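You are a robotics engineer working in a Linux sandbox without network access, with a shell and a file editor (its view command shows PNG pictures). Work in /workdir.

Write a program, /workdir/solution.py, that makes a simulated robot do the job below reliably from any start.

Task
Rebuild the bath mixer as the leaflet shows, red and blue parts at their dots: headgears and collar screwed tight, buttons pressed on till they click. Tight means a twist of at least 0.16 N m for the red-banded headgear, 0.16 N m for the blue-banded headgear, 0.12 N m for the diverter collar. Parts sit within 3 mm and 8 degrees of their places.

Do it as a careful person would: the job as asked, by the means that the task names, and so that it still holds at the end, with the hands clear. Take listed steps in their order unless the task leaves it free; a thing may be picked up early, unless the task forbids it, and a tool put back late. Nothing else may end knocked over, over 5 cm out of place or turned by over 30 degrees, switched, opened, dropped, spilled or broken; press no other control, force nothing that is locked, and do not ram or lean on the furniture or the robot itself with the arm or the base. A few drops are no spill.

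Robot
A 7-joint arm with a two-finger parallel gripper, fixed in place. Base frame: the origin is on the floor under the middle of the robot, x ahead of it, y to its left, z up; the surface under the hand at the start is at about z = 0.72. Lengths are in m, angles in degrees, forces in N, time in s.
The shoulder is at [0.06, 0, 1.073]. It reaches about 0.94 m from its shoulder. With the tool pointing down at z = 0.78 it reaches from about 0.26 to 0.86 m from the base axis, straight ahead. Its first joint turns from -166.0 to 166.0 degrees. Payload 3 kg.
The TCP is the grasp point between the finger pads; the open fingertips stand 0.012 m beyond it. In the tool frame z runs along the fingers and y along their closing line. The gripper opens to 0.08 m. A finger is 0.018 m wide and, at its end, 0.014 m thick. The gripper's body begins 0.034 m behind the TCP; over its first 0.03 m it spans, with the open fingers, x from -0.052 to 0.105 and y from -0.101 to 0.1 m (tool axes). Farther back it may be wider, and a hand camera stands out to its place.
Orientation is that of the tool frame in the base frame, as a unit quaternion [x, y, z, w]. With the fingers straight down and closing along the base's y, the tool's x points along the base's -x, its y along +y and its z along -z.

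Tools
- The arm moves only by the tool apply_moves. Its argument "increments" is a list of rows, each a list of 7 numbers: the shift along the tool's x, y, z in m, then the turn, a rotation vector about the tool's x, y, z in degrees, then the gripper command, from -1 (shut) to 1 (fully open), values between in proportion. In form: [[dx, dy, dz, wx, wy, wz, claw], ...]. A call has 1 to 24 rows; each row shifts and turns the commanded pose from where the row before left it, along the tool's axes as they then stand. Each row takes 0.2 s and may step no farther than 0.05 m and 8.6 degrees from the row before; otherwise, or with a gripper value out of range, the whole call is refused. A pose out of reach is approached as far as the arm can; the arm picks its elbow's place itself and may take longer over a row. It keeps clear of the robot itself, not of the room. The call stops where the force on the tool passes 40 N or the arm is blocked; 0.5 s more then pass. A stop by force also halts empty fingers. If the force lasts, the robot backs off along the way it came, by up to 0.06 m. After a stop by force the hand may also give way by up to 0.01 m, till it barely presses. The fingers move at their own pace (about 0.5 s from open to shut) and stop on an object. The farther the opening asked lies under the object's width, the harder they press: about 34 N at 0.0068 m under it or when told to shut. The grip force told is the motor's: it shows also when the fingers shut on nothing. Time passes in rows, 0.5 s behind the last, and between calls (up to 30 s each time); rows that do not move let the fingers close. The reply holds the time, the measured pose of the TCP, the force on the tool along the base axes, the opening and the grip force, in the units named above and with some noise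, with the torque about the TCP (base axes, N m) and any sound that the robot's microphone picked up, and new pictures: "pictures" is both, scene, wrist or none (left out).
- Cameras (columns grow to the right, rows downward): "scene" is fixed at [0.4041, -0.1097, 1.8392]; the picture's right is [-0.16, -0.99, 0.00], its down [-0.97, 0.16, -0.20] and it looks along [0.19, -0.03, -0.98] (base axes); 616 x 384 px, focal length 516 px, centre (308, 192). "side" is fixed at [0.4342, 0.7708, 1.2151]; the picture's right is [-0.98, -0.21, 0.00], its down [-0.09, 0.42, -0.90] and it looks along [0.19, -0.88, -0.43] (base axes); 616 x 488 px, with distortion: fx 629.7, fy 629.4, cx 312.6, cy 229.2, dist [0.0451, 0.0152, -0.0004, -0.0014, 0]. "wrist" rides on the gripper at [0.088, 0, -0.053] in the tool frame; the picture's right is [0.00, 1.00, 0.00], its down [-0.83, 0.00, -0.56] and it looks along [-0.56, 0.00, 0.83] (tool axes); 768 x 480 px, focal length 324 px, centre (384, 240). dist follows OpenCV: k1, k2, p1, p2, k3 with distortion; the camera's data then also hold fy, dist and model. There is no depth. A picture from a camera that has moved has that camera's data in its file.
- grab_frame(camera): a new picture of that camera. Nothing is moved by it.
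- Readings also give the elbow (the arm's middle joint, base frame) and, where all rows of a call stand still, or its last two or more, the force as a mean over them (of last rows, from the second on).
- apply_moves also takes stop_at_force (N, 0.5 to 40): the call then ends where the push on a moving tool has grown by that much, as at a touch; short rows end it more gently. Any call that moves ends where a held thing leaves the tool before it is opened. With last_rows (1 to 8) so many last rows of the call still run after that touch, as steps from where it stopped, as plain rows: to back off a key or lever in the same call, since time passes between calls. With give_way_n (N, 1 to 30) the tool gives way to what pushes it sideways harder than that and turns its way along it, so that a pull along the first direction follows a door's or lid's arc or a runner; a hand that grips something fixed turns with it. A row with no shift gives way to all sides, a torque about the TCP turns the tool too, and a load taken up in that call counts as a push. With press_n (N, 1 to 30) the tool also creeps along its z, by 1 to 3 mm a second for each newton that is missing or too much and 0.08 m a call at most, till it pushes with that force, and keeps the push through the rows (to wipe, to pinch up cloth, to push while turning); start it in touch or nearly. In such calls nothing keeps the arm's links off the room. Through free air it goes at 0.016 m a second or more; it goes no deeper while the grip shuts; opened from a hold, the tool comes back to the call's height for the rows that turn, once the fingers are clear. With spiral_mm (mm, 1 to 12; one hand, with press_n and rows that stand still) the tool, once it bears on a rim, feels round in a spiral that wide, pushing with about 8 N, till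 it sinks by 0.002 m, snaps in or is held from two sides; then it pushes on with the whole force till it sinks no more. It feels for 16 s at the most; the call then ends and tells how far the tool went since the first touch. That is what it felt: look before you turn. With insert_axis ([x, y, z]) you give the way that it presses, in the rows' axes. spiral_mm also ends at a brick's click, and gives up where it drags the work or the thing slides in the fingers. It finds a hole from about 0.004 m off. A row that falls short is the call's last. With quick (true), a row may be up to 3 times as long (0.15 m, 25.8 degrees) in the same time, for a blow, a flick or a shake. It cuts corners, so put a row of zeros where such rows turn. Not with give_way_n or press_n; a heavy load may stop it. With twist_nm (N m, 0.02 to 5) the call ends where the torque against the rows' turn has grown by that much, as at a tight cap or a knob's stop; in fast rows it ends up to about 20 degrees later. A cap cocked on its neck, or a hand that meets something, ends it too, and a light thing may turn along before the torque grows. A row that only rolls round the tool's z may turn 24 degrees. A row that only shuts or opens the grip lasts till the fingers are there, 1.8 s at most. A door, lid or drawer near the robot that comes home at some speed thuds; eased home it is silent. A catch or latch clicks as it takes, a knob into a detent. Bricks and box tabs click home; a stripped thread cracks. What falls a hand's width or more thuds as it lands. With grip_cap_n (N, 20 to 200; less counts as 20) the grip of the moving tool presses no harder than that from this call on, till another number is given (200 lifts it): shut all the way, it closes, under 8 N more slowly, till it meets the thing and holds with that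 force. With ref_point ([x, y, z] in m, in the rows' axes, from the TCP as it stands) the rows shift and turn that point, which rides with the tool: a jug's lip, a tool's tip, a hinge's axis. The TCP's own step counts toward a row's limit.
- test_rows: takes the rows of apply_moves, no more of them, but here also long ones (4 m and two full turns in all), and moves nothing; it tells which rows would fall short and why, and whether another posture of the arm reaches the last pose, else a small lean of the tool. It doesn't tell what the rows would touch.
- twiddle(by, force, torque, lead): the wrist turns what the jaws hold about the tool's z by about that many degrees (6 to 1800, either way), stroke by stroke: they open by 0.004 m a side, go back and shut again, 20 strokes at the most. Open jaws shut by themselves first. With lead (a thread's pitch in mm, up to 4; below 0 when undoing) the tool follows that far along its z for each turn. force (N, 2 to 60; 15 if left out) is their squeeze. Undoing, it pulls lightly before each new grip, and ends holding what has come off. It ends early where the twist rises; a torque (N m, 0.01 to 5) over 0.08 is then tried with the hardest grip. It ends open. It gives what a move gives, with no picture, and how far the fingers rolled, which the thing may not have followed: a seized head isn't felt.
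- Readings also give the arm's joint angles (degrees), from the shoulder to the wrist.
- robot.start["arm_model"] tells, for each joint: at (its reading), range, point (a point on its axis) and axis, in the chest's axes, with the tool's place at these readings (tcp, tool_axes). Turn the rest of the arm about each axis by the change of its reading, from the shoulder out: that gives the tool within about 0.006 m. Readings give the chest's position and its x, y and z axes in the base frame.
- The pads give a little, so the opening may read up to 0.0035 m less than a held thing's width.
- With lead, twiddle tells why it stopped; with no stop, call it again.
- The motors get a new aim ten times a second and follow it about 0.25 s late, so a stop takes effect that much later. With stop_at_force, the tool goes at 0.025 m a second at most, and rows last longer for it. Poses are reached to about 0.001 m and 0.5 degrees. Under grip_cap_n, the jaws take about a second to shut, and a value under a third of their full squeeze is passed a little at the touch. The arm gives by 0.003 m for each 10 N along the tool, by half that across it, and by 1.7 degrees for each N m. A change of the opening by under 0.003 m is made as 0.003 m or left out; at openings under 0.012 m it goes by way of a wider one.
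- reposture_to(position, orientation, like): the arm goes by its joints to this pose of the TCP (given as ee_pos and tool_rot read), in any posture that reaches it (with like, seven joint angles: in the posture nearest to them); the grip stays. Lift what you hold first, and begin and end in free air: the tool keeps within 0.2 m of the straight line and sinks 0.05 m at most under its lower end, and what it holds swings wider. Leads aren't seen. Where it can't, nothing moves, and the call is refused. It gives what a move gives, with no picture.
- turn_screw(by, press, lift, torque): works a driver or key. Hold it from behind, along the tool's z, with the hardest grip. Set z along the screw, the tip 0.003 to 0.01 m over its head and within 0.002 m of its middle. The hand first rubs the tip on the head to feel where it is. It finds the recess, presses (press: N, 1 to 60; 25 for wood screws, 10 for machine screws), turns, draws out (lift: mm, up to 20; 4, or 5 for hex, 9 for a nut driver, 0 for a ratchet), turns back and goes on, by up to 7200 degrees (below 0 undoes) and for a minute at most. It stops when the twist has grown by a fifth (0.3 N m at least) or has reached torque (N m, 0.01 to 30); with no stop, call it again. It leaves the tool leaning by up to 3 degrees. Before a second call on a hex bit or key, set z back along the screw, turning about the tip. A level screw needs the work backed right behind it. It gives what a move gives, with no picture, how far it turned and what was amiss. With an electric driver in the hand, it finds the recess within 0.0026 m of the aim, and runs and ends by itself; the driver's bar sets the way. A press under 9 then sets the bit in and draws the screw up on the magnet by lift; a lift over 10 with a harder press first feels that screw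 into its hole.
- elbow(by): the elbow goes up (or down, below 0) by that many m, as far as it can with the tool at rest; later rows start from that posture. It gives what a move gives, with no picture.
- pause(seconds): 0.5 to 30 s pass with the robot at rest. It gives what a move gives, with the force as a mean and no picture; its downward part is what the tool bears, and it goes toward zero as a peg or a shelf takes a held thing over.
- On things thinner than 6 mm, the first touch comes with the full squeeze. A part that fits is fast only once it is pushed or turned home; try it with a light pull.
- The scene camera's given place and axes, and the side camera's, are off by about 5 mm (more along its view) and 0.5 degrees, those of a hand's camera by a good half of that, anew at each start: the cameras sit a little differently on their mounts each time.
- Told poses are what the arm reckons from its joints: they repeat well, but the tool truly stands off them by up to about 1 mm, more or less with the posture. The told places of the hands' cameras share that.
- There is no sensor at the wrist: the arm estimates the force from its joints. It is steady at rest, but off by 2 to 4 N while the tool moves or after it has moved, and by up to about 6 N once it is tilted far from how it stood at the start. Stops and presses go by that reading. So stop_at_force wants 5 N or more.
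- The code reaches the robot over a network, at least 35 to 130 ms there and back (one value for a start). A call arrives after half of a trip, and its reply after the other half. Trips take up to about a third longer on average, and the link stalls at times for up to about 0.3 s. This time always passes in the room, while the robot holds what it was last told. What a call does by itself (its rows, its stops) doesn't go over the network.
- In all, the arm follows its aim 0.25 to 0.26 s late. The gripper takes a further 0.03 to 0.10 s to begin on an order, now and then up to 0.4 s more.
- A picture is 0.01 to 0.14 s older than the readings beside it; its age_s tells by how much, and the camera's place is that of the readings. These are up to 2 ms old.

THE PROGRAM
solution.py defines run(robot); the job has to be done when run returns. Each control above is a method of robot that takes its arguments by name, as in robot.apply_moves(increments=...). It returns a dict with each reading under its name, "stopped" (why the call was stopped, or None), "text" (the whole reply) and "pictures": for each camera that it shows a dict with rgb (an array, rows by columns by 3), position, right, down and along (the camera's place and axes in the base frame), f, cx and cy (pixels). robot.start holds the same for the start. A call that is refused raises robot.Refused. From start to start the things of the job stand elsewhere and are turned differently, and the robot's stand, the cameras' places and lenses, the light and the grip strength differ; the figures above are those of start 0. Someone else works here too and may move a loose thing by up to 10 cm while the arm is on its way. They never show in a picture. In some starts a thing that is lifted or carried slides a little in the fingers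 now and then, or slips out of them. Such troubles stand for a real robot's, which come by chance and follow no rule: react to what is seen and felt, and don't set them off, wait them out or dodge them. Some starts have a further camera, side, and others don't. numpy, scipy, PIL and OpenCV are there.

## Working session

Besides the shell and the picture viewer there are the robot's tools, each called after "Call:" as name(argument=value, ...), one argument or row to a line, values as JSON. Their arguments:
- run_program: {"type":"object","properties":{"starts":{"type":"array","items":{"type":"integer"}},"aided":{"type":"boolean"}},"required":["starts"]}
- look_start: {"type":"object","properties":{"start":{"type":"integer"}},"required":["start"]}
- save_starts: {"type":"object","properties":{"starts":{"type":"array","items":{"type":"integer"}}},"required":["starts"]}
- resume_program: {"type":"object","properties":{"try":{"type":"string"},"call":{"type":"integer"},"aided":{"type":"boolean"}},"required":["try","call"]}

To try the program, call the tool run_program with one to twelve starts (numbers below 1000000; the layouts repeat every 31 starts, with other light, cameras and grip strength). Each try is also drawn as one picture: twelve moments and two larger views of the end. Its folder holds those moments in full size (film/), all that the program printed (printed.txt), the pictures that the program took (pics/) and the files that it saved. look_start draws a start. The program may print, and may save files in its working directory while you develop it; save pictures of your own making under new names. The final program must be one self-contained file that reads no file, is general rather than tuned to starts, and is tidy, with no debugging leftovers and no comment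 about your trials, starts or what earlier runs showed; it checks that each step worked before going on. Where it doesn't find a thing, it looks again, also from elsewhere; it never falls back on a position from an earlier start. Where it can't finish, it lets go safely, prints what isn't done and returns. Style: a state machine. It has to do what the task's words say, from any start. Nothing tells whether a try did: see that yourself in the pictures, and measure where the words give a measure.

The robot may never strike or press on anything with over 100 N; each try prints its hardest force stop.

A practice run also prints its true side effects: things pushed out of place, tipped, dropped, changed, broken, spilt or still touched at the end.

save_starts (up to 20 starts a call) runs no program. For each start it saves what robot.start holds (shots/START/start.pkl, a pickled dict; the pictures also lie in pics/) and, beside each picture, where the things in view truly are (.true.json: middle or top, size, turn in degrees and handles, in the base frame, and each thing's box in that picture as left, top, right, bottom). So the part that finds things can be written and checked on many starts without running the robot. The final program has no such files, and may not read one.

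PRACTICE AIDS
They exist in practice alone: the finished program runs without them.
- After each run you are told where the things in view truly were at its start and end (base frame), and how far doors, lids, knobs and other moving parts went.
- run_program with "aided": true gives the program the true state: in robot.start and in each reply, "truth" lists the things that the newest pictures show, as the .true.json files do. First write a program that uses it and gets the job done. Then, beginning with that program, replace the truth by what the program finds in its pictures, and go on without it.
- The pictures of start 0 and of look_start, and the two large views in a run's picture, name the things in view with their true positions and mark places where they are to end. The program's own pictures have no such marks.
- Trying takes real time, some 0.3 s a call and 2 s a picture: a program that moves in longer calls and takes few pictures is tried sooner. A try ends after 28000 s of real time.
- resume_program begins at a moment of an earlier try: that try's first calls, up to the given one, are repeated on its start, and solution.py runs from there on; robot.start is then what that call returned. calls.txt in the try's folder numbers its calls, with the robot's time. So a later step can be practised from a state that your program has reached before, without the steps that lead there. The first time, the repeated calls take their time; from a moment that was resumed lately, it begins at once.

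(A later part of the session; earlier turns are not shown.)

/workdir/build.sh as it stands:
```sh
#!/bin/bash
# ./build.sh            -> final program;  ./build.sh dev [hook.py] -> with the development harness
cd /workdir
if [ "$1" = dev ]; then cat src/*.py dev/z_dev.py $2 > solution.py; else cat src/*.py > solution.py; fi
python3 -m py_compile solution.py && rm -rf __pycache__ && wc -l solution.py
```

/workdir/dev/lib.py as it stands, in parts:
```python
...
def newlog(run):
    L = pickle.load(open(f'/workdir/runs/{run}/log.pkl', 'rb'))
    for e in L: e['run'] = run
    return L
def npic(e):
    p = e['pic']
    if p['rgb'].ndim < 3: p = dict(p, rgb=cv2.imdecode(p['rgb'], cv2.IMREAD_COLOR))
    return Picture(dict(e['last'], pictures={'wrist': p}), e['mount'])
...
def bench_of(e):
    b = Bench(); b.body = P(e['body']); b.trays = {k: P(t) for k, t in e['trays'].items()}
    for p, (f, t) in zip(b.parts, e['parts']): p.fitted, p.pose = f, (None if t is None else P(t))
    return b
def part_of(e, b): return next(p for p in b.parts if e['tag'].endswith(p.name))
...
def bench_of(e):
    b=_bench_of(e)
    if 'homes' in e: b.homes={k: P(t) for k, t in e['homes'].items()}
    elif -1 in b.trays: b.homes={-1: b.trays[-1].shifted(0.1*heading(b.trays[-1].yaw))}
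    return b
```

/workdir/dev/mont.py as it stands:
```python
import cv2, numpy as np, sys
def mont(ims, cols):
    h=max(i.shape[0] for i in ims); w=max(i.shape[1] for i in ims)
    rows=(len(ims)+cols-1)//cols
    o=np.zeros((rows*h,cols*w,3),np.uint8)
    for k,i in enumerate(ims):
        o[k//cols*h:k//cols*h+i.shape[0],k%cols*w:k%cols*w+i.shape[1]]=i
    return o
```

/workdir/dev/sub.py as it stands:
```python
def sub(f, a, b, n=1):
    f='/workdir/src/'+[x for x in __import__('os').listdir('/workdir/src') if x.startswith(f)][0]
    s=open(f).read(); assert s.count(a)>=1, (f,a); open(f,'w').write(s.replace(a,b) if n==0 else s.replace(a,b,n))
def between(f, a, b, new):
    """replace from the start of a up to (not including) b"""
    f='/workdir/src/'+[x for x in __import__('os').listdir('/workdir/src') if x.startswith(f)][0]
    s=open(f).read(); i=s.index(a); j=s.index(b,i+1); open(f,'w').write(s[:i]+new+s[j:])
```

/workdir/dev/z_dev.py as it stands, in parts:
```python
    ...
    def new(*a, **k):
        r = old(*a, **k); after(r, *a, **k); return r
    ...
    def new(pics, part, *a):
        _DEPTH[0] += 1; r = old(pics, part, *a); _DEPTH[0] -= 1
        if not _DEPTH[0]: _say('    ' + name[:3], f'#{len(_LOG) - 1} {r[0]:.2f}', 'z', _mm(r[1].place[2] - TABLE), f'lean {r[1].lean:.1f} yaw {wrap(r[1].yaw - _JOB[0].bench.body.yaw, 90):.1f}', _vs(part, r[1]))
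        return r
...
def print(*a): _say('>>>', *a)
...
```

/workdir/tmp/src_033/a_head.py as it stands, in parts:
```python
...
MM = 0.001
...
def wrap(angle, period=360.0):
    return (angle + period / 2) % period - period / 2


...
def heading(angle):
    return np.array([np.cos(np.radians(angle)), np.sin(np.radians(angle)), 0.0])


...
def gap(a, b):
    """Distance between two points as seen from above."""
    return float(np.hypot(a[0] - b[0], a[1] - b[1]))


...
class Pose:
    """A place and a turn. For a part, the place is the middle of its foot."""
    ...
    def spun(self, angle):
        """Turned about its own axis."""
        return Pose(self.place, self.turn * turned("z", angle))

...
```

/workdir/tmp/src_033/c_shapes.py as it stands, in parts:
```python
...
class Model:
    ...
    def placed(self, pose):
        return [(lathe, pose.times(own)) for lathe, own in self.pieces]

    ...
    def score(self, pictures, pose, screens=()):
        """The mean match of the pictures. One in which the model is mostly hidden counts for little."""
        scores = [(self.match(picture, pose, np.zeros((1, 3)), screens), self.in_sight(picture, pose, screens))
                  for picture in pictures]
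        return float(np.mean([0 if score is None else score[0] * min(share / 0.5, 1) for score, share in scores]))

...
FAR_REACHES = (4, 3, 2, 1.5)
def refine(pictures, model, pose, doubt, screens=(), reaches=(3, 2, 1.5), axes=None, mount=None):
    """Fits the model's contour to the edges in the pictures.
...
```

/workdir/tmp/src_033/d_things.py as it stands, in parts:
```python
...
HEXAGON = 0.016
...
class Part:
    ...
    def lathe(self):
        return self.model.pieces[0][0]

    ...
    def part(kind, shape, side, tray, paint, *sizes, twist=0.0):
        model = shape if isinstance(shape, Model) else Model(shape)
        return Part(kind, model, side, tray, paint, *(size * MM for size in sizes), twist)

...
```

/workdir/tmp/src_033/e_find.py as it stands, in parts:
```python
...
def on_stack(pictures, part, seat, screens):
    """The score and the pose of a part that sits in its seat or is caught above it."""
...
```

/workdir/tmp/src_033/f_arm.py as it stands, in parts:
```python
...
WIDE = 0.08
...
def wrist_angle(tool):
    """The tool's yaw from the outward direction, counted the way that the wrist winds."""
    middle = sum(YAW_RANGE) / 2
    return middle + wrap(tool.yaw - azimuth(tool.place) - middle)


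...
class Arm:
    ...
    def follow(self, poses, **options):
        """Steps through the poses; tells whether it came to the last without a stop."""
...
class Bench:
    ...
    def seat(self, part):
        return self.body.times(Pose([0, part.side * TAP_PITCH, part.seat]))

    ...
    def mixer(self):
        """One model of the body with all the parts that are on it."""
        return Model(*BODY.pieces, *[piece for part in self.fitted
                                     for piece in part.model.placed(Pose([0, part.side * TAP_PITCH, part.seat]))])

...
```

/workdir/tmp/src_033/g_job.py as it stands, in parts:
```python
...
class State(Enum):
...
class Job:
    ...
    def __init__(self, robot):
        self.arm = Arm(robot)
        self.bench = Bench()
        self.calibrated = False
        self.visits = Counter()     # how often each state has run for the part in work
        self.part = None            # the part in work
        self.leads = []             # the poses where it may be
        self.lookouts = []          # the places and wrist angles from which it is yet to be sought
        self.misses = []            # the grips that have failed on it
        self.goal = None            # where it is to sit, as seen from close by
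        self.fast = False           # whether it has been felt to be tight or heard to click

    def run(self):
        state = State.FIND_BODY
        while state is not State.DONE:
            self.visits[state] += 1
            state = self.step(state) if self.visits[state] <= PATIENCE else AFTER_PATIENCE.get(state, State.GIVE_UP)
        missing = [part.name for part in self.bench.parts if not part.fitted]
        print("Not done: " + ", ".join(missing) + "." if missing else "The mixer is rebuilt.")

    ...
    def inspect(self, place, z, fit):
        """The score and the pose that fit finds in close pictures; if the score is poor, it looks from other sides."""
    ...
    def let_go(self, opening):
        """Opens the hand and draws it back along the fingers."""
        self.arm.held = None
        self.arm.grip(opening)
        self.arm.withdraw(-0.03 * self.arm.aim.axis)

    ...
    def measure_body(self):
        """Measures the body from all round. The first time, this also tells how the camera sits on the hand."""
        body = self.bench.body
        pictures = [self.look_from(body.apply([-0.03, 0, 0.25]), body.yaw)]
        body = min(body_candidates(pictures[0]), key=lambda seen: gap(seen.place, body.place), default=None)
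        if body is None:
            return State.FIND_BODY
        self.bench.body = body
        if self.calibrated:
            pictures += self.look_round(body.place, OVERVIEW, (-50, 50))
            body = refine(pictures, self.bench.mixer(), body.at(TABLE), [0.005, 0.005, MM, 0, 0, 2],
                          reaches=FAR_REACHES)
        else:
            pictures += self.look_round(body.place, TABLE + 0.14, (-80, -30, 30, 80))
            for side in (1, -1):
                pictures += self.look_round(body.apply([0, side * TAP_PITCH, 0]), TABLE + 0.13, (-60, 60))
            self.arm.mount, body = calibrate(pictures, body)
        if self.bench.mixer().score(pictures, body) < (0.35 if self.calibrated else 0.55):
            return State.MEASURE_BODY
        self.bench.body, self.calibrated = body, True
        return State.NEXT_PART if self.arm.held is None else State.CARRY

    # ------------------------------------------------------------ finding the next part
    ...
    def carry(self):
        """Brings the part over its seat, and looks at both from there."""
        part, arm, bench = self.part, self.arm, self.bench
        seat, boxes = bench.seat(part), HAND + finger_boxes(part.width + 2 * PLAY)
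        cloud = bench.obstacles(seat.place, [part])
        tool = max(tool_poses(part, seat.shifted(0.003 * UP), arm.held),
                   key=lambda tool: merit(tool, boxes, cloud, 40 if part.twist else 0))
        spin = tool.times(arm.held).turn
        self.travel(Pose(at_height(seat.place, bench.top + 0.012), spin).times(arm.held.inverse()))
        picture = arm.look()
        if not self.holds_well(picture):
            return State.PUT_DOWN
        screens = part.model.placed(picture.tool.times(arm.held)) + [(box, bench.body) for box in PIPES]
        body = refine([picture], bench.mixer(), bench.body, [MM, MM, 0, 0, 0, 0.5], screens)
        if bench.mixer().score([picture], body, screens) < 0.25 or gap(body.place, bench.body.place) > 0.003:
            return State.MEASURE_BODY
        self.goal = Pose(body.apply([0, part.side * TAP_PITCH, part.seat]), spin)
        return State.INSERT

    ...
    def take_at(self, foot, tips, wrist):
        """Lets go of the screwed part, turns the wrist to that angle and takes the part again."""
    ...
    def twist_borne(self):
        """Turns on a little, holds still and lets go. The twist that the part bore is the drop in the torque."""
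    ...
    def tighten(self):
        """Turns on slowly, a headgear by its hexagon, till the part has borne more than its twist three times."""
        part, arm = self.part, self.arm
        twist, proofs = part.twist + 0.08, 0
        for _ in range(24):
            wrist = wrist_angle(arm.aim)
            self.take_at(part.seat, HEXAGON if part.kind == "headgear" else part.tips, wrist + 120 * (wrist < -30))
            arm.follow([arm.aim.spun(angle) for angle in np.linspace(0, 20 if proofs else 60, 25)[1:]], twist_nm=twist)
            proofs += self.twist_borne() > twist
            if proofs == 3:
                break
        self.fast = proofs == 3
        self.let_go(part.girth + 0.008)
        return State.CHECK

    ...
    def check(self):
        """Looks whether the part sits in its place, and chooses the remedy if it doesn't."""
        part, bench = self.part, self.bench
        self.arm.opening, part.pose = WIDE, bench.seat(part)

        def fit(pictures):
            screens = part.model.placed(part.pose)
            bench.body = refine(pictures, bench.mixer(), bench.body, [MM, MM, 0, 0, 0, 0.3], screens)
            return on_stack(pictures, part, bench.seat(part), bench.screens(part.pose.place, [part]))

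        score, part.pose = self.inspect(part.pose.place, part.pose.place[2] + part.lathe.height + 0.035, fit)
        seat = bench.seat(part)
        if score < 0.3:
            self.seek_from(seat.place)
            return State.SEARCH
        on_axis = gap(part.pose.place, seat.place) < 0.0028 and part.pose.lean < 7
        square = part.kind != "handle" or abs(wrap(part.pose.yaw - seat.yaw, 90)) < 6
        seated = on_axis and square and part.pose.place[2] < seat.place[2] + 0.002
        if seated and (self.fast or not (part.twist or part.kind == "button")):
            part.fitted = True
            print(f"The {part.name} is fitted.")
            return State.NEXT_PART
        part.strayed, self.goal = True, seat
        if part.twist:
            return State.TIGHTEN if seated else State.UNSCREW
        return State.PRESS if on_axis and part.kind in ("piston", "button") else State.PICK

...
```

View /workdir/tmp/m1.png

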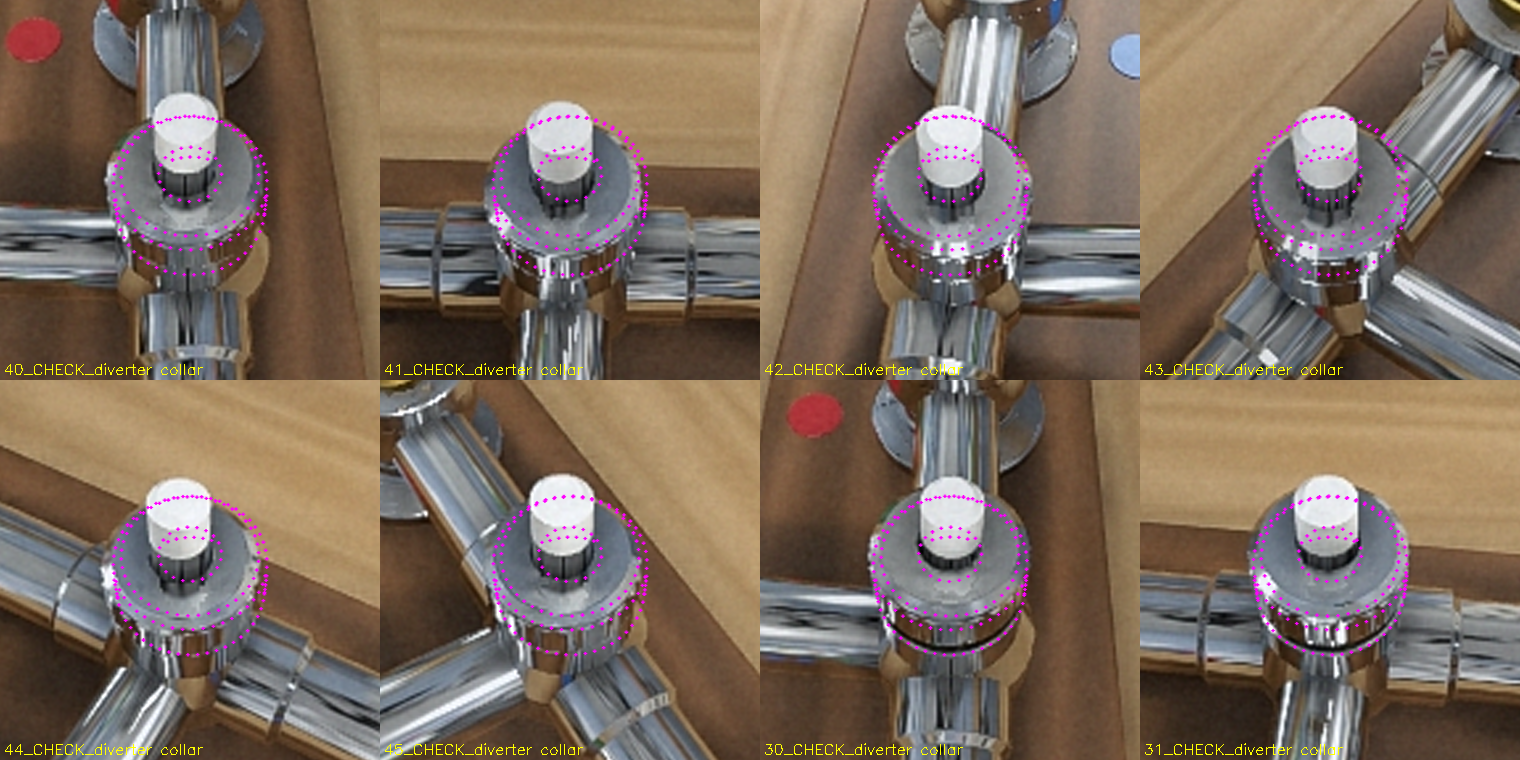

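```bash
cd /workdir && ./py - <<'EOF'
from lib import *
import glob
rng=np.random.default_rng(0); R=[]
for run in ('033_start15','033_start5','029_start7','029_start18','029_start4'):
    L=newlog(run); i=0
    while i<len(L):
        e=L[i]
        if '_CHECK_' in e['tag'] and i+2<len(L) and '_CHECK_' in L[i+2]['tag']:
            pics=[npic(x) for x in L[i:i+3]]; b=bench_of(e); p=part_of(e,b); scr=p.model.placed(b.seat(p)); m=b.mixer()
            old=refine(pics,m,b.body,[MM,MM,0,0,0,.3],scr); new=refine(pics,m,b.body,[2*MM,2*MM,0,0,0,1],scr,FAR_REACHES)
            off=Pose(b.body.place+0.006*heading(rng.uniform(0,360)),b.body.turn); o=refine(pics,m,off,[2*MM,2*MM,0,0,0,1],scr,FAR_REACHES)
            r=(m.score(pics,old,scr),m.score(pics,new,scr),gap(old.place,new.place)*1000,wrap(new.yaw-old.yaw),m.score(pics,o,scr),gap(o.place,new.place)*1000)
            R.append(r)
            if r[1]<0.5 or r[2]>0.4: print(run,e['tag'],np.round(r,2))
            i+=3
        else: i+=1
R=np.array(R); print(len(R)); print(np.round(np.percentile(R,[0,5,50,95,100],axis=0),2)); bad=R[R[:,5]>2]; print('wrong fits',len(bad),np.round(np.sort(bad[:,4])[-6:],2))
EOF
```

```text
033_start15 40_CHECK_diverter collar [0.26 0.42 0.8  1.61 0.3  5.56]
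033_start15 43_CHECK_diverter collar [0.37 0.81 0.83 1.93 0.34 5.59]
029_start7 70_CHECK_hot ring [ 0.49  0.5   0.01  0.   -0.08  5.89]
029_start7 165_CHECK_cold handle [ 0.49  0.49  0.01 -0.01  0.08  3.21]
029_start18 201_CHECK_cold handle [0.5  0.5  0.01 0.   0.07 4.37]
029_start4 166_CHECK_cold handle [ 0.47  0.47  0.02 -0.01 -0.05  5.98]
63
[[ 0.26  0.42  0.   -0.02 -0.09  3.21]
 [ 0.39  0.5   0.   -0.01 -0.08  4.08]
 [ 0.62  0.62  0.    0.    0.06  5.52]
 [ 0.8   0.81  0.08  1.2   0.23  6.55]
 [ 0.82  0.82  0.83  1.93  0.34  7.32]]
wrong fits 63 [0.21 0.22 0.23 0.27 0.3  0.34]
```

```bash
cd /workdir && ./py - <<'EOF'
from sub import *
sub('g','''        self.calibrated = False
''','''        self.calibrated = False
        self.then = State.NEXT_PART  # where to go on once the body has been measured
''')
between('g','        self.then = State.NEXT_PART','    def run(self):','''        self.then = State.NEXT_PART     # where to go on once the body has been measured
        self.visits = Counter()         # how often each state has run for the part in work
        self.part = None                # the part in work
        self.leads = []                 # the poses where it may be
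        self.lookouts = []              # the places and wrist angles from which it is yet to be sought
        self.misses = []                # the grips that have failed on it
        self.goal = None                # where it is to sit, as seen from close by
        self.fast = False               # whether it has been felt to be tight or heard to click

''')
sub('g','        return State.NEXT_PART if self.arm.held is None else State.CARRY\n','        return self.then\n')
sub('g','''> 0.003:
            return State.MEASURE_BODY
''','''> 0.003:
            self.then = State.CARRY
            return State.MEASURE_BODY
''')
between('g','        self.arm.opening, part.pose = WIDE, bench.seat(part)','        seat = bench.seat(part)\n        if score < 0.3','''        self.arm.opening, part.pose = WIDE, bench.seat(part)
        body_scores = []

        def fit(pictures):
            mixer, screens = bench.mixer(), part.model.placed(part.pose)
            bench.body = refine(pictures, mixer, bench.body, [2 * MM, 2 * MM, 0, 0, 0, 1], screens, FAR_REACHES)
            body_scores.append(mixer.score(pictures, bench.body, screens))
            return on_stack(pictures, part, bench.seat(part), bench.screens(part.pose.place, [part]))

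        score, part.pose = self.inspect(part.pose.place, part.pose.place[2] + part.lathe.height + 0.035, fit)
        if max(body_scores) < 0.36 and self.visits[State.MEASURE_BODY] < 2:
            self.then = State.CHECK
            return State.MEASURE_BODY
''')
between('g','        twist, proofs = part.twist + 0.08, 0','        self.let_go(part.girth + 0.008)\n        return State.CHECK','''        twist, proofs = part.twist + 0.08, []
        for _ in range(24):
            wrist = wrist_angle(arm.aim)
            self.take_at(part.seat, HEXAGON if part.kind == "headgear" else part.tips, wrist + 120 * (wrist < -30))
            arm.follow([arm.aim.spun(angle) for angle in np.linspace(0, 20 if proofs else 60, 25)[1:]], twist_nm=twist)
            borne = self.twist_borne()
            if borne > twist:
                proofs.append(borne)
            if len(proofs) == 3:
                print(f"The {part.name} bears a twist of {np.median(proofs):.2f} N m.")
                break
        self.fast = len(proofs) == 3
''')
EOF
awk 'length>120 {print FILENAME":"FNR": "$0}' src/*.py; ./build.sh dev
```

```text
1760 solution.py
```

Call:
run_program(
  starts=[32,33,34,42,44,45,51,52,55,56,57,58],
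  aided=true,
)

```text
start 32: the program ran to its end; ended at 1337 s after 823 calls; force stops 0; side effects: none; picture: runs/034_start32/film.png
truly, at the start (base frame, m): bath mixer body middle [0.557, 0.382, 0.766], turned -43.0 degrees; tap jumper middle [0.29, 0.601, 0.737], turned -45.0 degrees; fibre sealing ring middle [0.375, 0.516, 0.734], turned -45.0 degrees; bell shroud middle [0.424, 0.566, 0.742], turned -45.0 degrees; crosshead handle middle [0.382, 0.69, 0.732], turned 0.0 degrees; tap jumper middle [0.697, 0.204, 0.737], turned -54.0 degrees; fibre sealing ring middle [0.769, 0.107, 0.734], turned -54.0 degrees; bell shroud middle [0.825, 0.149, 0.742], turned -54.0 degrees; crosshead handle middle [0.802, 0.278, 0.732], turned -9.0 degrees; diverter piston middle [0.479, 0.604, 0.747], turned -45.0 degrees; red-banded headgear middle [0.332, 0.643, 0.754], turned -45.0 degrees; red tap button middle [0.472, 0.652, 0.73], turned 153.0 degrees; blue-banded headgear middle [0.746, 0.239, 0.754], turned -54.0 degrees; blue tap button middle [0.848, 0.225, 0.73], turned -54.0 degrees; diverter collar middle [0.885, 0.178, 0.731], turned -54.0 degrees
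truly, at the end (base frame, m): bath mixer body middle [0.555, 0.381, 0.766], turned -43.0 degrees; tap jumper middle [0.51, 0.465, 0.802], turned -71.0 degrees; fibre sealing ring middle [0.51, 0.465, 0.797], turned -58.0 degrees; bell shroud middle [0.51, 0.465, 0.813], turned -59.0 degrees; crosshead handle middle [0.51, 0.465, 0.84], turned -42.0 degrees; tap jumper middle [0.641, 0.342, 0.802], turned -47.0 degrees; fibre sealing ring middle [0.641, 0.342, 0.797], turned -37.0 degrees; bell shroud middle [0.641, 0.342, 0.813], turned -37.0 degrees; crosshead handle middle [0.641, 0.342, 0.84], turned -42.0 degrees; diverter piston middle [0.576, 0.404, 0.813], turned -67.0 degrees; red-banded headgear middle [0.51, 0.465, 0.826], turned -41.0 degrees; red tap button middle [0.51, 0.465, 0.855], turned 159.0 degrees; blue-banded headgear middle [0.641, 0.342, 0.826], turned -22.0 degrees; blue tap button middle [0.642, 0.342, 0.856], turned -37.0 degrees; diverter collar middle [0.576, 0.404, 0.809], turned -47.0 degrees; cold tap tray middle [0.786, 0.193, 0.728], turned -54.0 degrees
settle rms [0.3 0.3 0.3] | >>> The mixer is rebuilt. t=1337.2 real=1420 cpu=53 MEASURE_BODY:1 SURVEY:15 MEASURE:15 PRESS:2 PULL_TRAY:1 SCREW:3 TIGHTEN:3 RETURN_TRAYS:2

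start 33: the program ran to its end; ended at 1312 s after 855 calls; force stops 0; side effects: none; picture: runs/034_start33/film.png
truly, at the start (base frame, m): bath mixer body middle [0.635, -0.096, 0.766], turned -89.0 degrees; tap jumper middle [0.58, 0.27, 0.737], turned -90.0 degrees; fibre sealing ring middle [0.58, 0.15, 0.734], turned -90.0 degrees; bell shroud middle [0.65, 0.15, 0.742], turned -90.0 degrees; crosshead handle middle [0.708, 0.268, 0.732], turned -45.0 degrees; tap jumper middle [0.58, -0.31, 0.737], turned -90.0 degrees; fibre sealing ring middle [0.58, -0.43, 0.734], turned -90.0 degrees; bell shroud middle [0.662, -0.416, 0.742], turned 173.0 degrees; crosshead handle middle [0.708, -0.312, 0.732], turned -45.0 degrees; diverter piston middle [0.716, 0.138, 0.747], turned -90.0 degrees; red-banded headgear middle [0.64, 0.27, 0.754], turned -90.0 degrees; red tap button middle [0.714, 0.198, 0.73], turned -90.0 degrees; blue-banded headgear middle [0.64, -0.31, 0.754], turned -90.0 degrees; blue tap button middle [0.741, -0.391, 0.73], turned 26.0 degrees; diverter collar middle [0.716, -0.442, 0.731], turned -90.0 degrees; hot tap tray middle [0.648, 0.21, 0.728], turned -90.0 degrees
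truly, at the end (base frame, m): bath mixer body middle [0.635, -0.097, 0.766], turned -89.0 degrees; tap jumper middle [0.665, -0.007, 0.802], turned -121.0 degrees; fibre sealing ring middle [0.665, -0.007, 0.797], turned -108.0 degrees; bell shroud middle [0.665, -0.007, 0.813], turned -99.0 degrees; crosshead handle middle [0.665, -0.007, 0.84], turned -88.0 degrees; tap jumper middle [0.667, -0.187, 0.802], turned -79.0 degrees; fibre sealing ring middle [0.668, -0.187, 0.797], turned -79.0 degrees; bell shroud middle [0.667, -0.187, 0.813], turned -166.0 degrees; crosshead handle middle [0.667, -0.187, 0.84], turned -179.0 degrees; diverter piston middle [0.666, -0.097, 0.813], turned -110.0 degrees; red-banded headgear middle [0.665, -0.007, 0.826], turned -79.0 degrees; red tap button middle [0.665, -0.007, 0.856], turned -110.0 degrees; blue-banded headgear middle [0.667, -0.187, 0.826], turned -59.0 degrees; blue tap button middle [0.667, -0.187, 0.855], turned 7.0 degrees; diverter collar middle [0.666, -0.097, 0.809], turned -26.0 degrees; cold tap tray middle [0.646, -0.37, 0.728], turned -90.0 degrees
settle rms [0.3 0.4 0.3] | >>> The mixer is rebuilt. t=1312.2 real=1415 cpu=53 MEASURE_BODY:1 SURVEY:15 MEASURE:15 PRESS:3 PULL_TRAY:1 SCREW:3 TIGHTEN:3 RETURN_TRAYS:2

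start 34: the program ran to its end; ended at 1260 s after 794 calls; force stops 0; side effects: none; picture: runs/034_start34/film.png
truly, at the start (base frame, m): bath mixer body middle [0.614, -0.027, 0.766], turned -90.0 degrees; tap jumper middle [0.58, 0.32, 0.737], turned -90.0 degrees; fibre sealing ring middle [0.58, 0.2, 0.734], turned -90.0 degrees; bell shroud middle [0.65, 0.2, 0.742], turned -90.0 degrees; crosshead handle middle [0.708, 0.318, 0.732], turned -45.0 degrees; tap jumper middle [0.58, -0.26, 0.737], turned -90.0 degrees; fibre sealing ring middle [0.58, -0.38, 0.734], turned -90.0 degrees; bell shroud middle [0.65, -0.38, 0.742], turned -90.0 degrees; crosshead handle middle [0.708, -0.262, 0.732], turned -45.0 degrees; diverter piston middle [0.716, 0.188, 0.747], turned -90.0 degrees; red-banded headgear middle [0.64, 0.32, 0.754], turned -90.0 degrees; red tap button middle [0.714, 0.248, 0.73], turned -90.0 degrees; blue-banded headgear middle [0.64, -0.26, 0.754], turned -90.0 degrees; blue tap button middle [0.714, -0.332, 0.73], turned -90.0 degrees; diverter collar middle [0.716, -0.392, 0.731], turned -90.0 degrees; cold tap tray middle [0.648, -0.32, 0.728], turned -90.0 degrees
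truly, at the end (base frame, m): bath mixer body middle [0.613, -0.027, 0.766], turned -90.0 degrees; tap jumper middle [0.645, 0.062, 0.802], turned -110.0 degrees; fibre sealing ring middle [0.644, 0.062, 0.797], turned -100.0 degrees; bell shroud middle [0.644, 0.062, 0.813], turned -100.0 degrees; crosshead handle middle [0.644, 0.063, 0.84], turned 0.0 degrees; tap jumper middle [0.644, -0.118, 0.802], turned -70.0 degrees; fibre sealing ring middle [0.643, -0.117, 0.797], turned -71.0 degrees; bell shroud middle [0.643, -0.117, 0.813], turned -70.0 degrees; crosshead handle middle [0.643, -0.118, 0.84], turned -90.0 degrees; diverter piston middle [0.644, -0.028, 0.813], turned -119.0 degrees; red-banded headgear middle [0.644, 0.062, 0.826], turned -84.0 degrees; red tap button middle [0.644, 0.062, 0.855], turned -100.0 degrees; blue-banded headgear middle [0.643, -0.118, 0.826], turned -57.0 degrees; blue tap button middle [0.643, -0.118, 0.855], turned -80.0 degrees; diverter collar middle [0.644, -0.028, 0.809], turned -51.0 degrees; cold tap tray middle [0.648, -0.32, 0.728], turned -90.0 degrees
settle rms [0.3 0.3 0.3] | >>> The mixer is rebuilt. t=1259.8 real=1318 cpu=64 MEASURE_BODY:1 PRESS:2 SCREW:3 TIGHTEN:3 RETURN_TRAYS:1

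start 42: the program ran to its end; ended at 1361 s after 883 calls; force stops 0; side effects: none; picture: runs/034_start42/film.png
truly, at the start (base frame, m): bath mixer body middle [0.492, 0.44, 0.766], turned -38.0 degrees; tap jumper middle [0.221, 0.698, 0.737], turned -52.0 degrees; fibre sealing ring middle [0.295, 0.604, 0.734], turned -52.0 degrees; bell shroud middle [0.35, 0.647, 0.742], turned -52.0 degrees; crosshead handle middle [0.323, 0.776, 0.732], turned -7.0 degrees; tap jumper middle [0.629, 0.262, 0.737], turned -45.0 degrees; fibre sealing ring middle [0.714, 0.177, 0.734], turned -45.0 degrees; bell shroud middle [0.764, 0.226, 0.742], turned -45.0 degrees; crosshead handle middle [0.721, 0.351, 0.732], turned 0.0 degrees; diverter piston middle [0.41, 0.678, 0.747], turned -52.0 degrees; red-banded headgear middle [0.268, 0.735, 0.754], turned -52.0 degrees; red tap button middle [0.385, 0.718, 0.73], turned 94.0 degrees; blue-banded headgear middle [0.672, 0.304, 0.754], turned -45.0 degrees; blue tap button middle [0.775, 0.305, 0.73], turned -45.0 degrees; diverter collar middle [0.819, 0.264, 0.731], turned -45.0 degrees
truly, at the end (base frame, m): bath mixer body middle [0.493, 0.439, 0.766], turned -38.0 degrees; tap jumper middle [0.442, 0.518, 0.802], turned -79.0 degrees; fibre sealing ring middle [0.442, 0.518, 0.797], turned -70.0 degrees; bell shroud middle [0.442, 0.518, 0.813], turned -71.0 degrees; crosshead handle middle [0.441, 0.518, 0.84], turned 53.0 degrees; tap jumper middle [0.584, 0.408, 0.802], turned -31.0 degrees; fibre sealing ring middle [0.583, 0.407, 0.797], turned -13.0 degrees; bell shroud middle [0.584, 0.407, 0.813], turned -24.0 degrees; crosshead handle middle [0.584, 0.407, 0.84], turned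 -37.0 degrees; diverter piston middle [0.513, 0.463, 0.813], turned -70.0 degrees; red-banded headgear middle [0.441, 0.518, 0.826], turned -42.0 degrees; red tap button middle [0.441, 0.518, 0.855], turned 86.0 degrees; blue-banded headgear middle [0.583, 0.408, 0.826], turned -3.0 degrees; blue tap button middle [0.583, 0.407, 0.856], turned -24.0 degrees; diverter collar middle [0.512, 0.463, 0.809], turned 31.0 degrees; cold tap tray middle [0.719, 0.266, 0.728], turned -45.0 degrees
settle rms [0.3 0.3 0.3] | >>> The mixer is rebuilt. t=1361.2 real=1432 cpu=52 MEASURE_BODY:1 SURVEY:16 MEASURE:16 PRESS:2 PULL_TRAY:2 SCREW:3 TIGHTEN:3 RETURN_TRAYS:3

start 44: the program ran to its end; ended at 1430 s after 897 calls; force stops 0; side effects: none; picture: runs/034_start44/film.png
truly, at the start (base frame, m): bath mixer body middle [0.504, 0.478, 0.766], turned -41.0 degrees; tap jumper middle [0.219, 0.672, 0.737], turned -45.0 degrees; fibre sealing ring middle [0.304, 0.587, 0.734], turned -45.0 degrees; bell shroud middle [0.343, 0.655, 0.742], turned -77.0 degrees; crosshead handle middle [0.311, 0.761, 0.732], turned 0.0 degrees; tap jumper middle [0.629, 0.262, 0.737], turned -45.0 degrees; fibre sealing ring middle [0.714, 0.177, 0.734], turned -45.0 degrees; bell shroud middle [0.764, 0.226, 0.742], turned -45.0 degrees; crosshead handle middle [0.721, 0.351, 0.732], turned 0.0 degrees; diverter piston middle [0.409, 0.675, 0.747], turned -45.0 degrees; red-banded headgear middle [0.262, 0.714, 0.754], turned -45.0 degrees; red tap button middle [0.371, 0.708, 0.73], turned 22.0 degrees; blue-banded headgear middle [0.672, 0.304, 0.754], turned -45.0 degrees; blue tap button middle [0.781, 0.313, 0.73], turned 143.0 degrees; diverter collar middle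 [0.819, 0.264, 0.731], turned -45.0 degrees
truly, at the end (base frame, m): bath mixer body middle [0.503, 0.477, 0.766], turned -41.0 degrees; tap jumper middle [0.454, 0.559, 0.802], turned -76.0 degrees; fibre sealing ring middle [0.455, 0.559, 0.797], turned -48.0 degrees; bell shroud middle [0.454, 0.559, 0.813], turned -88.0 degrees; crosshead handle middle [0.454, 0.559, 0.84], turned 49.0 degrees; tap jumper middle [0.591, 0.442, 0.802], turned -27.0 degrees; fibre sealing ring middle [0.591, 0.441, 0.797], turned -16.0 degrees; bell shroud middle [0.591, 0.441, 0.813], turned -32.0 degrees; crosshead handle middle [0.591, 0.441, 0.84], turned -41.0 degrees; diverter piston middle [0.523, 0.5, 0.813], turned -53.0 degrees; red-banded headgear middle [0.455, 0.559, 0.826], turned -28.0 degrees; red tap button middle [0.455, 0.559, 0.855], turned 9.0 degrees; blue-banded headgear middle [0.591, 0.441, 0.826], turned -9.0 degrees; blue tap button middle [0.591, 0.441, 0.855], turned 160.0 degrees; diverter collar middle [0.523, 0.5, 0.809], turned 34.0 degrees; cold tap tray middle [0.718, 0.263, 0.728], turned -46.0 degrees
settle rms [0.3 0.3 0.3] | >>> The mixer is rebuilt. t=1430.2 real=1467 cpu=54 MEASURE_BODY:1 SURVEY:16 MEASURE:16 PRESS:3 PULL_TRAY:2 SCREW:3 TIGHTEN:3 RETURN_TRAYS:3

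start 45: the program ran to its end; ended at 1387 s after 855 calls; force stops 0; side effects: none; picture: runs/034_start45/film.png
truly, at the start (base frame, m): bath mixer body middle [0.547, 0.486, 0.766], turned -44.0 degrees; tap jumper middle [0.219, 0.672, 0.737], turned -45.0 degrees; fibre sealing ring middle [0.304, 0.587, 0.734], turned -45.0 degrees; bell shroud middle [0.354, 0.636, 0.742], turned -45.0 degrees; crosshead handle middle [0.311, 0.761, 0.732], turned 0.0 degrees; tap jumper middle [0.629, 0.261, 0.737], turned -45.0 degrees; fibre sealing ring middle [0.714, 0.177, 0.734], turned -45.0 degrees; bell shroud middle [0.754, 0.247, 0.742], turned 131.0 degrees; crosshead handle middle [0.721, 0.351, 0.732], turned 0.0 degrees; diverter piston middle [0.409, 0.674, 0.747], turned -45.0 degrees; red-banded headgear middle [0.262, 0.714, 0.754], turned -45.0 degrees; red tap button middle [0.365, 0.716, 0.73], turned -45.0 degrees; blue-banded headgear middle [0.672, 0.304, 0.754], turned -45.0 degrees; blue tap button middle [0.785, 0.295, 0.73], turned -25.0 degrees; diverter collar middle [0.819, 0.264, 0.731], turned -45.0 degrees; hot tap tray middle [0.31, 0.677, 0.728], turned -45.0 degrees
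truly, at the end (base frame, m): bath mixer body middle [0.545, 0.487, 0.766], turned -43.0 degrees; tap jumper middle [0.502, 0.571, 0.802], turned -68.0 degrees; fibre sealing ring middle [0.501, 0.571, 0.797], turned -55.0 degrees; bell shroud middle [0.502, 0.571, 0.813], turned -58.0 degrees; crosshead handle middle [0.501, 0.571, 0.84], turned 47.0 degrees; tap jumper middle [0.632, 0.447, 0.802], turned -23.0 degrees; fibre sealing ring middle [0.632, 0.448, 0.797], turned -19.0 degrees; bell shroud middle [0.632, 0.447, 0.813], turned 146.0 degrees; crosshead handle middle [0.632, 0.447, 0.84], turned -43.0 degrees; diverter piston middle [0.567, 0.509, 0.813], turned -57.0 degrees; red-banded headgear middle [0.501, 0.571, 0.826], turned -27.0 degrees; red tap button middle [0.501, 0.571, 0.855], turned -60.0 degrees; blue-banded headgear middle [0.632, 0.447, 0.826], turned -11.0 degrees; blue tap button middle [0.632, 0.447, 0.855], turned -8.0 degrees; diverter collar middle [0.567, 0.509, 0.809], turned 32.0 degrees; cold tap tray middle [0.721, 0.268, 0.728], turned -45.0 degrees
settle rms [0.3 0.3 0.4] | >>> The mixer is rebuilt. t=1386.5 real=1470 cpu=54 MEASURE_BODY:1 SURVEY:16 MEASURE:16 PRESS:2 PULL_TRAY:2 SCREW:3 TIGHTEN:3 RETURN_TRAYS:3

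start 51: the program ran to its end; ended at 1224 s after 771 calls; force stops 0; side effects: none; picture: runs/034_start51/film.png
truly, at the start (base frame, m): bath mixer body middle [0.609, -0.036, 0.766], turned -90.0 degrees; tap jumper middle [0.601, 0.342, 0.737], turned -101.0 degrees; fibre sealing ring middle [0.579, 0.224, 0.734], turned -101.0 degrees; bell shroud middle [0.627, 0.278, 0.742], turned -166.0 degrees; crosshead handle middle [0.727, 0.316, 0.732], turned -56.0 degrees; tap jumper middle [0.58, -0.26, 0.737], turned -90.0 degrees; fibre sealing ring middle [0.58, -0.38, 0.734], turned -90.0 degrees; bell shroud middle [0.65, -0.38, 0.742], turned -90.0 degrees; crosshead handle middle [0.708, -0.262, 0.732], turned -45.0 degrees; diverter piston middle [0.71, 0.187, 0.747], turned -101.0 degrees; red-banded headgear middle [0.66, 0.331, 0.754], turned -101.0 degrees; red tap button middle [0.72, 0.246, 0.73], turned -101.0 degrees; blue-banded headgear middle [0.64, -0.26, 0.754], turned -90.0 degrees; blue tap button middle [0.714, -0.332, 0.73], turned -90.0 degrees; diverter collar middle [0.716, -0.392, 0.731], turned -90.0 degrees; hot tap tray middle [0.657, 0.271, 0.728], turned -101.0 degrees
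truly, at the end (base frame, m): bath mixer body middle [0.608, -0.036, 0.766], turned -90.0 degrees; tap jumper middle [0.638, 0.054, 0.802], turned -130.0 degrees; fibre sealing ring middle [0.638, 0.054, 0.797], turned -111.0 degrees; bell shroud middle [0.638, 0.054, 0.813], turned 167.0 degrees; crosshead handle middle [0.637, 0.054, 0.84], turned 1.0 degrees; tap jumper middle [0.639, -0.125, 0.802], turned -70.0 degrees; fibre sealing ring middle [0.639, -0.125, 0.797], turned -70.0 degrees; bell shroud middle [0.639, -0.126, 0.813], turned -70.0 degrees; crosshead handle middle [0.639, -0.125, 0.84], turned -90.0 degrees; diverter piston middle [0.639, -0.036, 0.813], turned -132.0 degrees; red-banded headgear middle [0.638, 0.054, 0.826], turned -100.0 degrees; red tap button middle [0.638, 0.054, 0.855], turned -111.0 degrees; blue-banded headgear middle [0.639, -0.126, 0.826], turned -51.0 degrees; blue tap button middle [0.639, -0.126, 0.855], turned -80.0 degrees; diverter collar middle [0.638, -0.036, 0.809], turned -50.0 degrees; cold tap tray middle [0.648, -0.32, 0.728], turned -90.0 degrees
settle rms [0.3 0.3 0.4] | >>> The mixer is rebuilt. t=1223.5 real=1357 cpu=52 MEASURE_BODY:1 PRESS:3 SCREW:3 TIGHTEN:3 RETURN_TRAYS:1

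start 52: the program ran to its end; ended at 1457 s after 921 calls; force stops 0; side effects: none; picture: runs/034_start52/film.png
truly, at the start (base frame, m): bath mixer body middle [0.49, 0.458, 0.766], turned -46.0 degrees; tap jumper middle [0.219, 0.672, 0.737], turned -45.0 degrees; fibre sealing ring middle [0.304, 0.587, 0.734], turned -45.0 degrees; bell shroud middle [0.284, 0.66, 0.742], turned -54.0 degrees; crosshead handle middle [0.311, 0.761, 0.732], turned 0.0 degrees; tap jumper middle [0.619, 0.275, 0.737], turned -48.0 degrees; fibre sealing ring middle [0.7, 0.186, 0.734], turned -48.0 degrees; bell shroud middle [0.751, 0.233, 0.742], turned -48.0 degrees; crosshead handle middle [0.735, 0.361, 0.732], turned -37.0 degrees; diverter piston middle [0.409, 0.675, 0.747], turned -45.0 degrees; red-banded headgear middle [0.262, 0.714, 0.754], turned -45.0 degrees; red tap button middle [0.365, 0.716, 0.73], turned -45.0 degrees; blue-banded headgear middle [0.663, 0.315, 0.754], turned -48.0 degrees; blue tap button middle [0.766, 0.312, 0.73], turned -48.0 degrees; diverter collar middle [0.808, 0.269, 0.731], turned -48.0 degrees
truly, at the end (base frame, m): bath mixer body middle [0.489, 0.459, 0.766], turned -46.0 degrees; tap jumper middle [0.449, 0.545, 0.802], turned -71.0 degrees; fibre sealing ring middle [0.449, 0.545, 0.797], turned -62.0 degrees; bell shroud middle [0.449, 0.546, 0.813], turned -70.0 degrees; crosshead handle middle [0.449, 0.545, 0.84], turned 44.0 degrees; tap jumper middle [0.573, 0.415, 0.802], turned -34.0 degrees; fibre sealing ring middle [0.573, 0.415, 0.797], turned -24.0 degrees; bell shroud middle [0.573, 0.415, 0.813], turned -23.0 degrees; crosshead handle middle [0.573, 0.415, 0.84], turned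 -47.0 degrees; diverter piston middle [0.512, 0.48, 0.813], turned -48.0 degrees; red-banded headgear middle [0.449, 0.545, 0.826], turned -32.0 degrees; red tap button middle [0.449, 0.545, 0.856], turned -63.0 degrees; blue-banded headgear middle [0.573, 0.415, 0.826], turned -13.0 degrees; blue tap button middle [0.573, 0.415, 0.855], turned -25.0 degrees; diverter collar middle [0.511, 0.48, 0.809], turned 31.0 degrees; cold tap tray middle [0.708, 0.274, 0.728], turned -48.0 degrees
settle rms [0.3 0.3 0.3] | >>> The mixer is rebuilt. t=1456.6 real=1563 cpu=56 MEASURE_BODY:1 SURVEY:16 MEASURE:16 PRESS:1 PULL_TRAY:2 SCREW:3 TIGHTEN:3 RETURN_TRAYS:3

start 55: the program ran to its end; ended at 1250 s after 818 calls; force stops 0; side effects: none; picture: runs/034_start55/film.png
truly, at the start (base frame, m): bath mixer body middle [0.648, -0.033, 0.766], turned -80.0 degrees; tap jumper middle [0.58, 0.32, 0.737], turned -90.0 degrees; fibre sealing ring middle [0.58, 0.2, 0.734], turned -90.0 degrees; bell shroud middle [0.65, 0.2, 0.742], turned -90.0 degrees; crosshead handle middle [0.708, 0.318, 0.732], turned -45.0 degrees; tap jumper middle [0.58, -0.26, 0.737], turned -90.0 degrees; fibre sealing ring middle [0.58, -0.38, 0.734], turned -90.0 degrees; bell shroud middle [0.65, -0.371, 0.742], turned 81.0 degrees; crosshead handle middle [0.708, -0.262, 0.732], turned -45.0 degrees; diverter piston middle [0.716, 0.188, 0.747], turned -90.0 degrees; red-banded headgear middle [0.64, 0.32, 0.754], turned -90.0 degrees; red tap button middle [0.729, 0.225, 0.73], turned -138.0 degrees; blue-banded headgear middle [0.64, -0.26, 0.754], turned -90.0 degrees; blue tap button middle [0.714, -0.332, 0.73], turned -90.0 degrees; diverter collar middle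 [0.716, -0.392, 0.731], turned -90.0 degrees; cold tap tray middle [0.648, -0.32, 0.728], turned -90.0 degrees
truly, at the end (base frame, m): bath mixer body middle [0.648, -0.035, 0.766], turned -80.0 degrees; tap jumper middle [0.662, 0.059, 0.802], turned -110.0 degrees; fibre sealing ring middle [0.662, 0.059, 0.797], turned -99.0 degrees; bell shroud middle [0.662, 0.059, 0.813], turned -99.0 degrees; crosshead handle middle [0.661, 0.059, 0.84], turned -80.0 degrees; tap jumper middle [0.693, -0.118, 0.802], turned -70.0 degrees; fibre sealing ring middle [0.694, -0.118, 0.797], turned -70.0 degrees; bell shroud middle [0.694, -0.117, 0.813], turned 102.0 degrees; crosshead handle middle [0.694, -0.118, 0.84], turned -80.0 degrees; diverter piston middle [0.678, -0.029, 0.813], turned -108.0 degrees; red-banded headgear middle [0.662, 0.059, 0.826], turned -80.0 degrees; red tap button middle [0.662, 0.059, 0.855], turned -148.0 degrees; blue-banded headgear middle [0.694, -0.118, 0.826], turned -51.0 degrees; blue tap button middle [0.694, -0.118, 0.855], turned -70.0 degrees; diverter collar middle [0.678, -0.029, 0.809], turned -14.0 degrees; cold tap tray middle [0.648, -0.32, 0.728], turned -90.0 degrees
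settle rms [0.3 0.3 0.3] | >>> The mixer is rebuilt. t=1250.1 real=1394 cpu=63 MEASURE_BODY:1 PRESS:3 SCREW:3 TIGHTEN:3 RETURN_TRAYS:1

start 56: the program ran to its end; ended at 1289 s after 834 calls; force stops 0; side effects: none; picture: runs/034_start56/film.png
truly, at the start (base frame, m): bath mixer body middle [0.503, 0.454, 0.766], turned -48.0 degrees; tap jumper middle [0.219, 0.672, 0.737], turned -45.0 degrees; fibre sealing ring middle [0.304, 0.587, 0.734], turned -45.0 degrees; bell shroud middle [0.343, 0.664, 0.742], turned -151.0 degrees; crosshead handle middle [0.311, 0.761, 0.732], turned 0.0 degrees; tap jumper middle [0.629, 0.262, 0.737], turned -45.0 degrees; fibre sealing ring middle [0.714, 0.177, 0.734], turned -45.0 degrees; bell shroud middle [0.756, 0.234, 0.742], turned 172.0 degrees; crosshead handle middle [0.721, 0.351, 0.732], turned 0.0 degrees; diverter piston middle [0.409, 0.675, 0.747], turned -45.0 degrees; red-banded headgear middle [0.262, 0.714, 0.754], turned -45.0 degrees; red tap button middle [0.365, 0.716, 0.73], turned -45.0 degrees; blue-banded headgear middle [0.672, 0.304, 0.754], turned -45.0 degrees; blue tap button middle [0.775, 0.305, 0.73], turned -45.0 degrees; diverter collar middle [0.819, 0.264, 0.731], turned -45.0 degrees
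truly, at the end (base frame, m): bath mixer body middle [0.503, 0.453, 0.766], turned -48.0 degrees; tap jumper middle [0.466, 0.54, 0.802], turned -73.0 degrees; fibre sealing ring middle [0.466, 0.54, 0.797], turned -64.0 degrees; bell shroud middle [0.466, 0.541, 0.813], turned -166.0 degrees; crosshead handle middle [0.466, 0.541, 0.84], turned 42.0 degrees; tap jumper middle [0.586, 0.407, 0.802], turned -25.0 degrees; fibre sealing ring middle [0.586, 0.406, 0.797], turned -14.0 degrees; bell shroud middle [0.585, 0.406, 0.813], turned -166.0 degrees; crosshead handle middle [0.586, 0.406, 0.84], turned -47.0 degrees; diverter piston middle [0.526, 0.474, 0.813], turned -47.0 degrees; red-banded headgear middle [0.466, 0.54, 0.826], turned -32.0 degrees; red tap button middle [0.466, 0.54, 0.856], turned -63.0 degrees; blue-banded headgear middle [0.586, 0.406, 0.826], turned -5.0 degrees; blue tap button middle [0.586, 0.406, 0.855], turned -23.0 degrees; diverter collar middle [0.526, 0.473, 0.809], turned 26.0 degrees; cold tap tray middle [0.718, 0.265, 0.728], turned -45.0 degrees
settle rms [0.3 0.3 0.3] | >>> The mixer is rebuilt. t=1288.6 real=1402 cpu=51 MEASURE_BODY:1 SURVEY:16 MEASURE:16 PRESS:2 PULL_TRAY:2 SCREW:3 TIGHTEN:3 RETURN_TRAYS:3

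start 57: the program ran to its end; ended at 1376 s after 895 calls; force stops 0; side effects: none; picture: runs/034_start57/film.png
truly, at the start (base frame, m): bath mixer body middle [0.608, -0.065, 0.766], turned -88.0 degrees; tap jumper middle [0.587, 0.273, 0.737], turned -91.0 degrees; fibre sealing ring middle [0.584, 0.153, 0.734], turned -91.0 degrees; bell shroud middle [0.654, 0.151, 0.742], turned -91.0 degrees; crosshead handle middle [0.715, 0.267, 0.732], turned -46.0 degrees; tap jumper middle [0.591, -0.298, 0.737], turned -97.0 degrees; fibre sealing ring middle [0.577, -0.417, 0.734], turned -97.0 degrees; bell shroud middle [0.646, -0.426, 0.742], turned -97.0 degrees; crosshead handle middle [0.718, -0.316, 0.732], turned -52.0 degrees; diverter piston middle [0.72, 0.137, 0.747], turned -91.0 degrees; red-banded headgear middle [0.647, 0.271, 0.754], turned -91.0 degrees; red tap button middle [0.719, 0.197, 0.73], turned -91.0 degrees; blue-banded headgear middle [0.651, -0.306, 0.754], turned -97.0 degrees; blue tap button middle [0.716, -0.386, 0.73], turned -97.0 degrees; diverter collar middle [0.71, -0.446, 0.731], turned -97.0 degrees
truly, at the end (base frame, m): bath mixer body middle [0.607, -0.064, 0.766], turned -88.0 degrees; tap jumper middle [0.634, 0.027, 0.802], turned -120.0 degrees; fibre sealing ring middle [0.635, 0.027, 0.797], turned -109.0 degrees; bell shroud middle [0.635, 0.028, 0.813], turned -109.0 degrees; crosshead handle middle [0.635, 0.028, 0.84], turned 2.0 degrees; tap jumper middle [0.641, -0.152, 0.802], turned -97.0 degrees; fibre sealing ring middle [0.642, -0.152, 0.797], turned -75.0 degrees; bell shroud middle [0.642, -0.152, 0.813], turned -76.0 degrees; crosshead handle middle [0.641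, -0.152, 0.84], turned -89.0 degrees; diverter piston middle [0.638, -0.062, 0.813], turned -109.0 degrees; red-banded headgear middle [0.635, 0.028, 0.826], turned -77.0 degrees; red tap button middle [0.635, 0.028, 0.855], turned -109.0 degrees; blue-banded headgear middle [0.641, -0.152, 0.826], turned -51.0 degrees; blue tap button middle [0.641, -0.152, 0.855], turned -87.0 degrees; diverter collar middle [0.638, -0.062, 0.809], turned -25.0 degrees; cold tap tray middle [0.649, -0.367, 0.728], turned -98.0 degrees
settle rms [0.3 0.3 0.3] | >>> The mixer is rebuilt. t=1375.5 real=1488 cpu=86 MEASURE_BODY:1 SURVEY:15 MEASURE:17 PICK:16 CARRY:15 SEARCH:2 PRESS:3 PULL_TRAY:1 SCREW:3 TIGHTEN:3 RETURN_TRAYS:2

start 58: the program ran to its end; ended at 1357 s after 862 calls; force stops 0; side effects: none; picture: runs/034_start58/film.png
truly, at the start (base frame, m): bath mixer body middle [0.516, 0.484, 0.766], turned -36.0 degrees; tap jumper middle [0.219, 0.672, 0.737], turned -45.0 degrees; fibre sealing ring middle [0.304, 0.587, 0.734], turned -45.0 degrees; bell shroud middle [0.325, 0.662, 0.742], turned -42.0 degrees; crosshead handle middle [0.311, 0.761, 0.732], turned 0.0 degrees; tap jumper middle [0.629, 0.261, 0.737], turned -45.0 degrees; fibre sealing ring middle [0.714, 0.177, 0.734], turned -45.0 degrees; bell shroud middle [0.764, 0.226, 0.742], turned -45.0 degrees; crosshead handle middle [0.721, 0.351, 0.732], turned 0.0 degrees; diverter piston middle [0.409, 0.674, 0.747], turned -45.0 degrees; red-banded headgear middle [0.262, 0.714, 0.754], turned -45.0 degrees; red tap button middle [0.405, 0.718, 0.73], turned 34.0 degrees; blue-banded headgear middle [0.672, 0.304, 0.754], turned -45.0 degrees; blue tap button middle [0.79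, 0.305, 0.73], turned 7.0 degrees; diverter collar middle [0.819, 0.264, 0.731], turned -45.0 degrees
truly, at the end (base frame, m): bath mixer body middle [0.515, 0.482, 0.766], turned -36.0 degrees; tap jumper middle [0.461, 0.56, 0.802], turned -69.0 degrees; fibre sealing ring middle [0.461, 0.561, 0.797], turned -65.0 degrees; bell shroud middle [0.461, 0.56, 0.813], turned -58.0 degrees; crosshead handle middle [0.46, 0.56, 0.84], turned 55.0 degrees; tap jumper middle [0.606, 0.454, 0.802], turned -21.0 degrees; fibre sealing ring middle [0.606, 0.454, 0.797], turned -10.0 degrees; bell shroud middle [0.606, 0.454, 0.813], turned -21.0 degrees; crosshead handle middle [0.605, 0.454, 0.84], turned -37.0 degrees; diverter piston middle [0.533, 0.507, 0.813], turned -60.0 degrees; red-banded headgear middle [0.461, 0.56, 0.826], turned -33.0 degrees; red tap button middle [0.461, 0.56, 0.855], turned 15.0 degrees; blue-banded headgear middle [0.606, 0.454, 0.826], turned -2.0 degrees; blue tap button middle [0.606, 0.454, 0.855], turned 22.0 degrees; diverter collar middle [0.533, 0.507, 0.809], turned -44.0 degrees; cold tap tray middle [0.719, 0.266, 0.728], turned -45.0 degrees
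settle rms [0.3 0.3 0.3] | >>> The mixer is rebuilt. t=1356.8 real=1443 cpu=54 MEASURE_BODY:1 SURVEY:16 MEASURE:16 PRESS:3 PULL_TRAY:2 SCREW:3 TIGHTEN:3 RETURN_TRAYS:3
```

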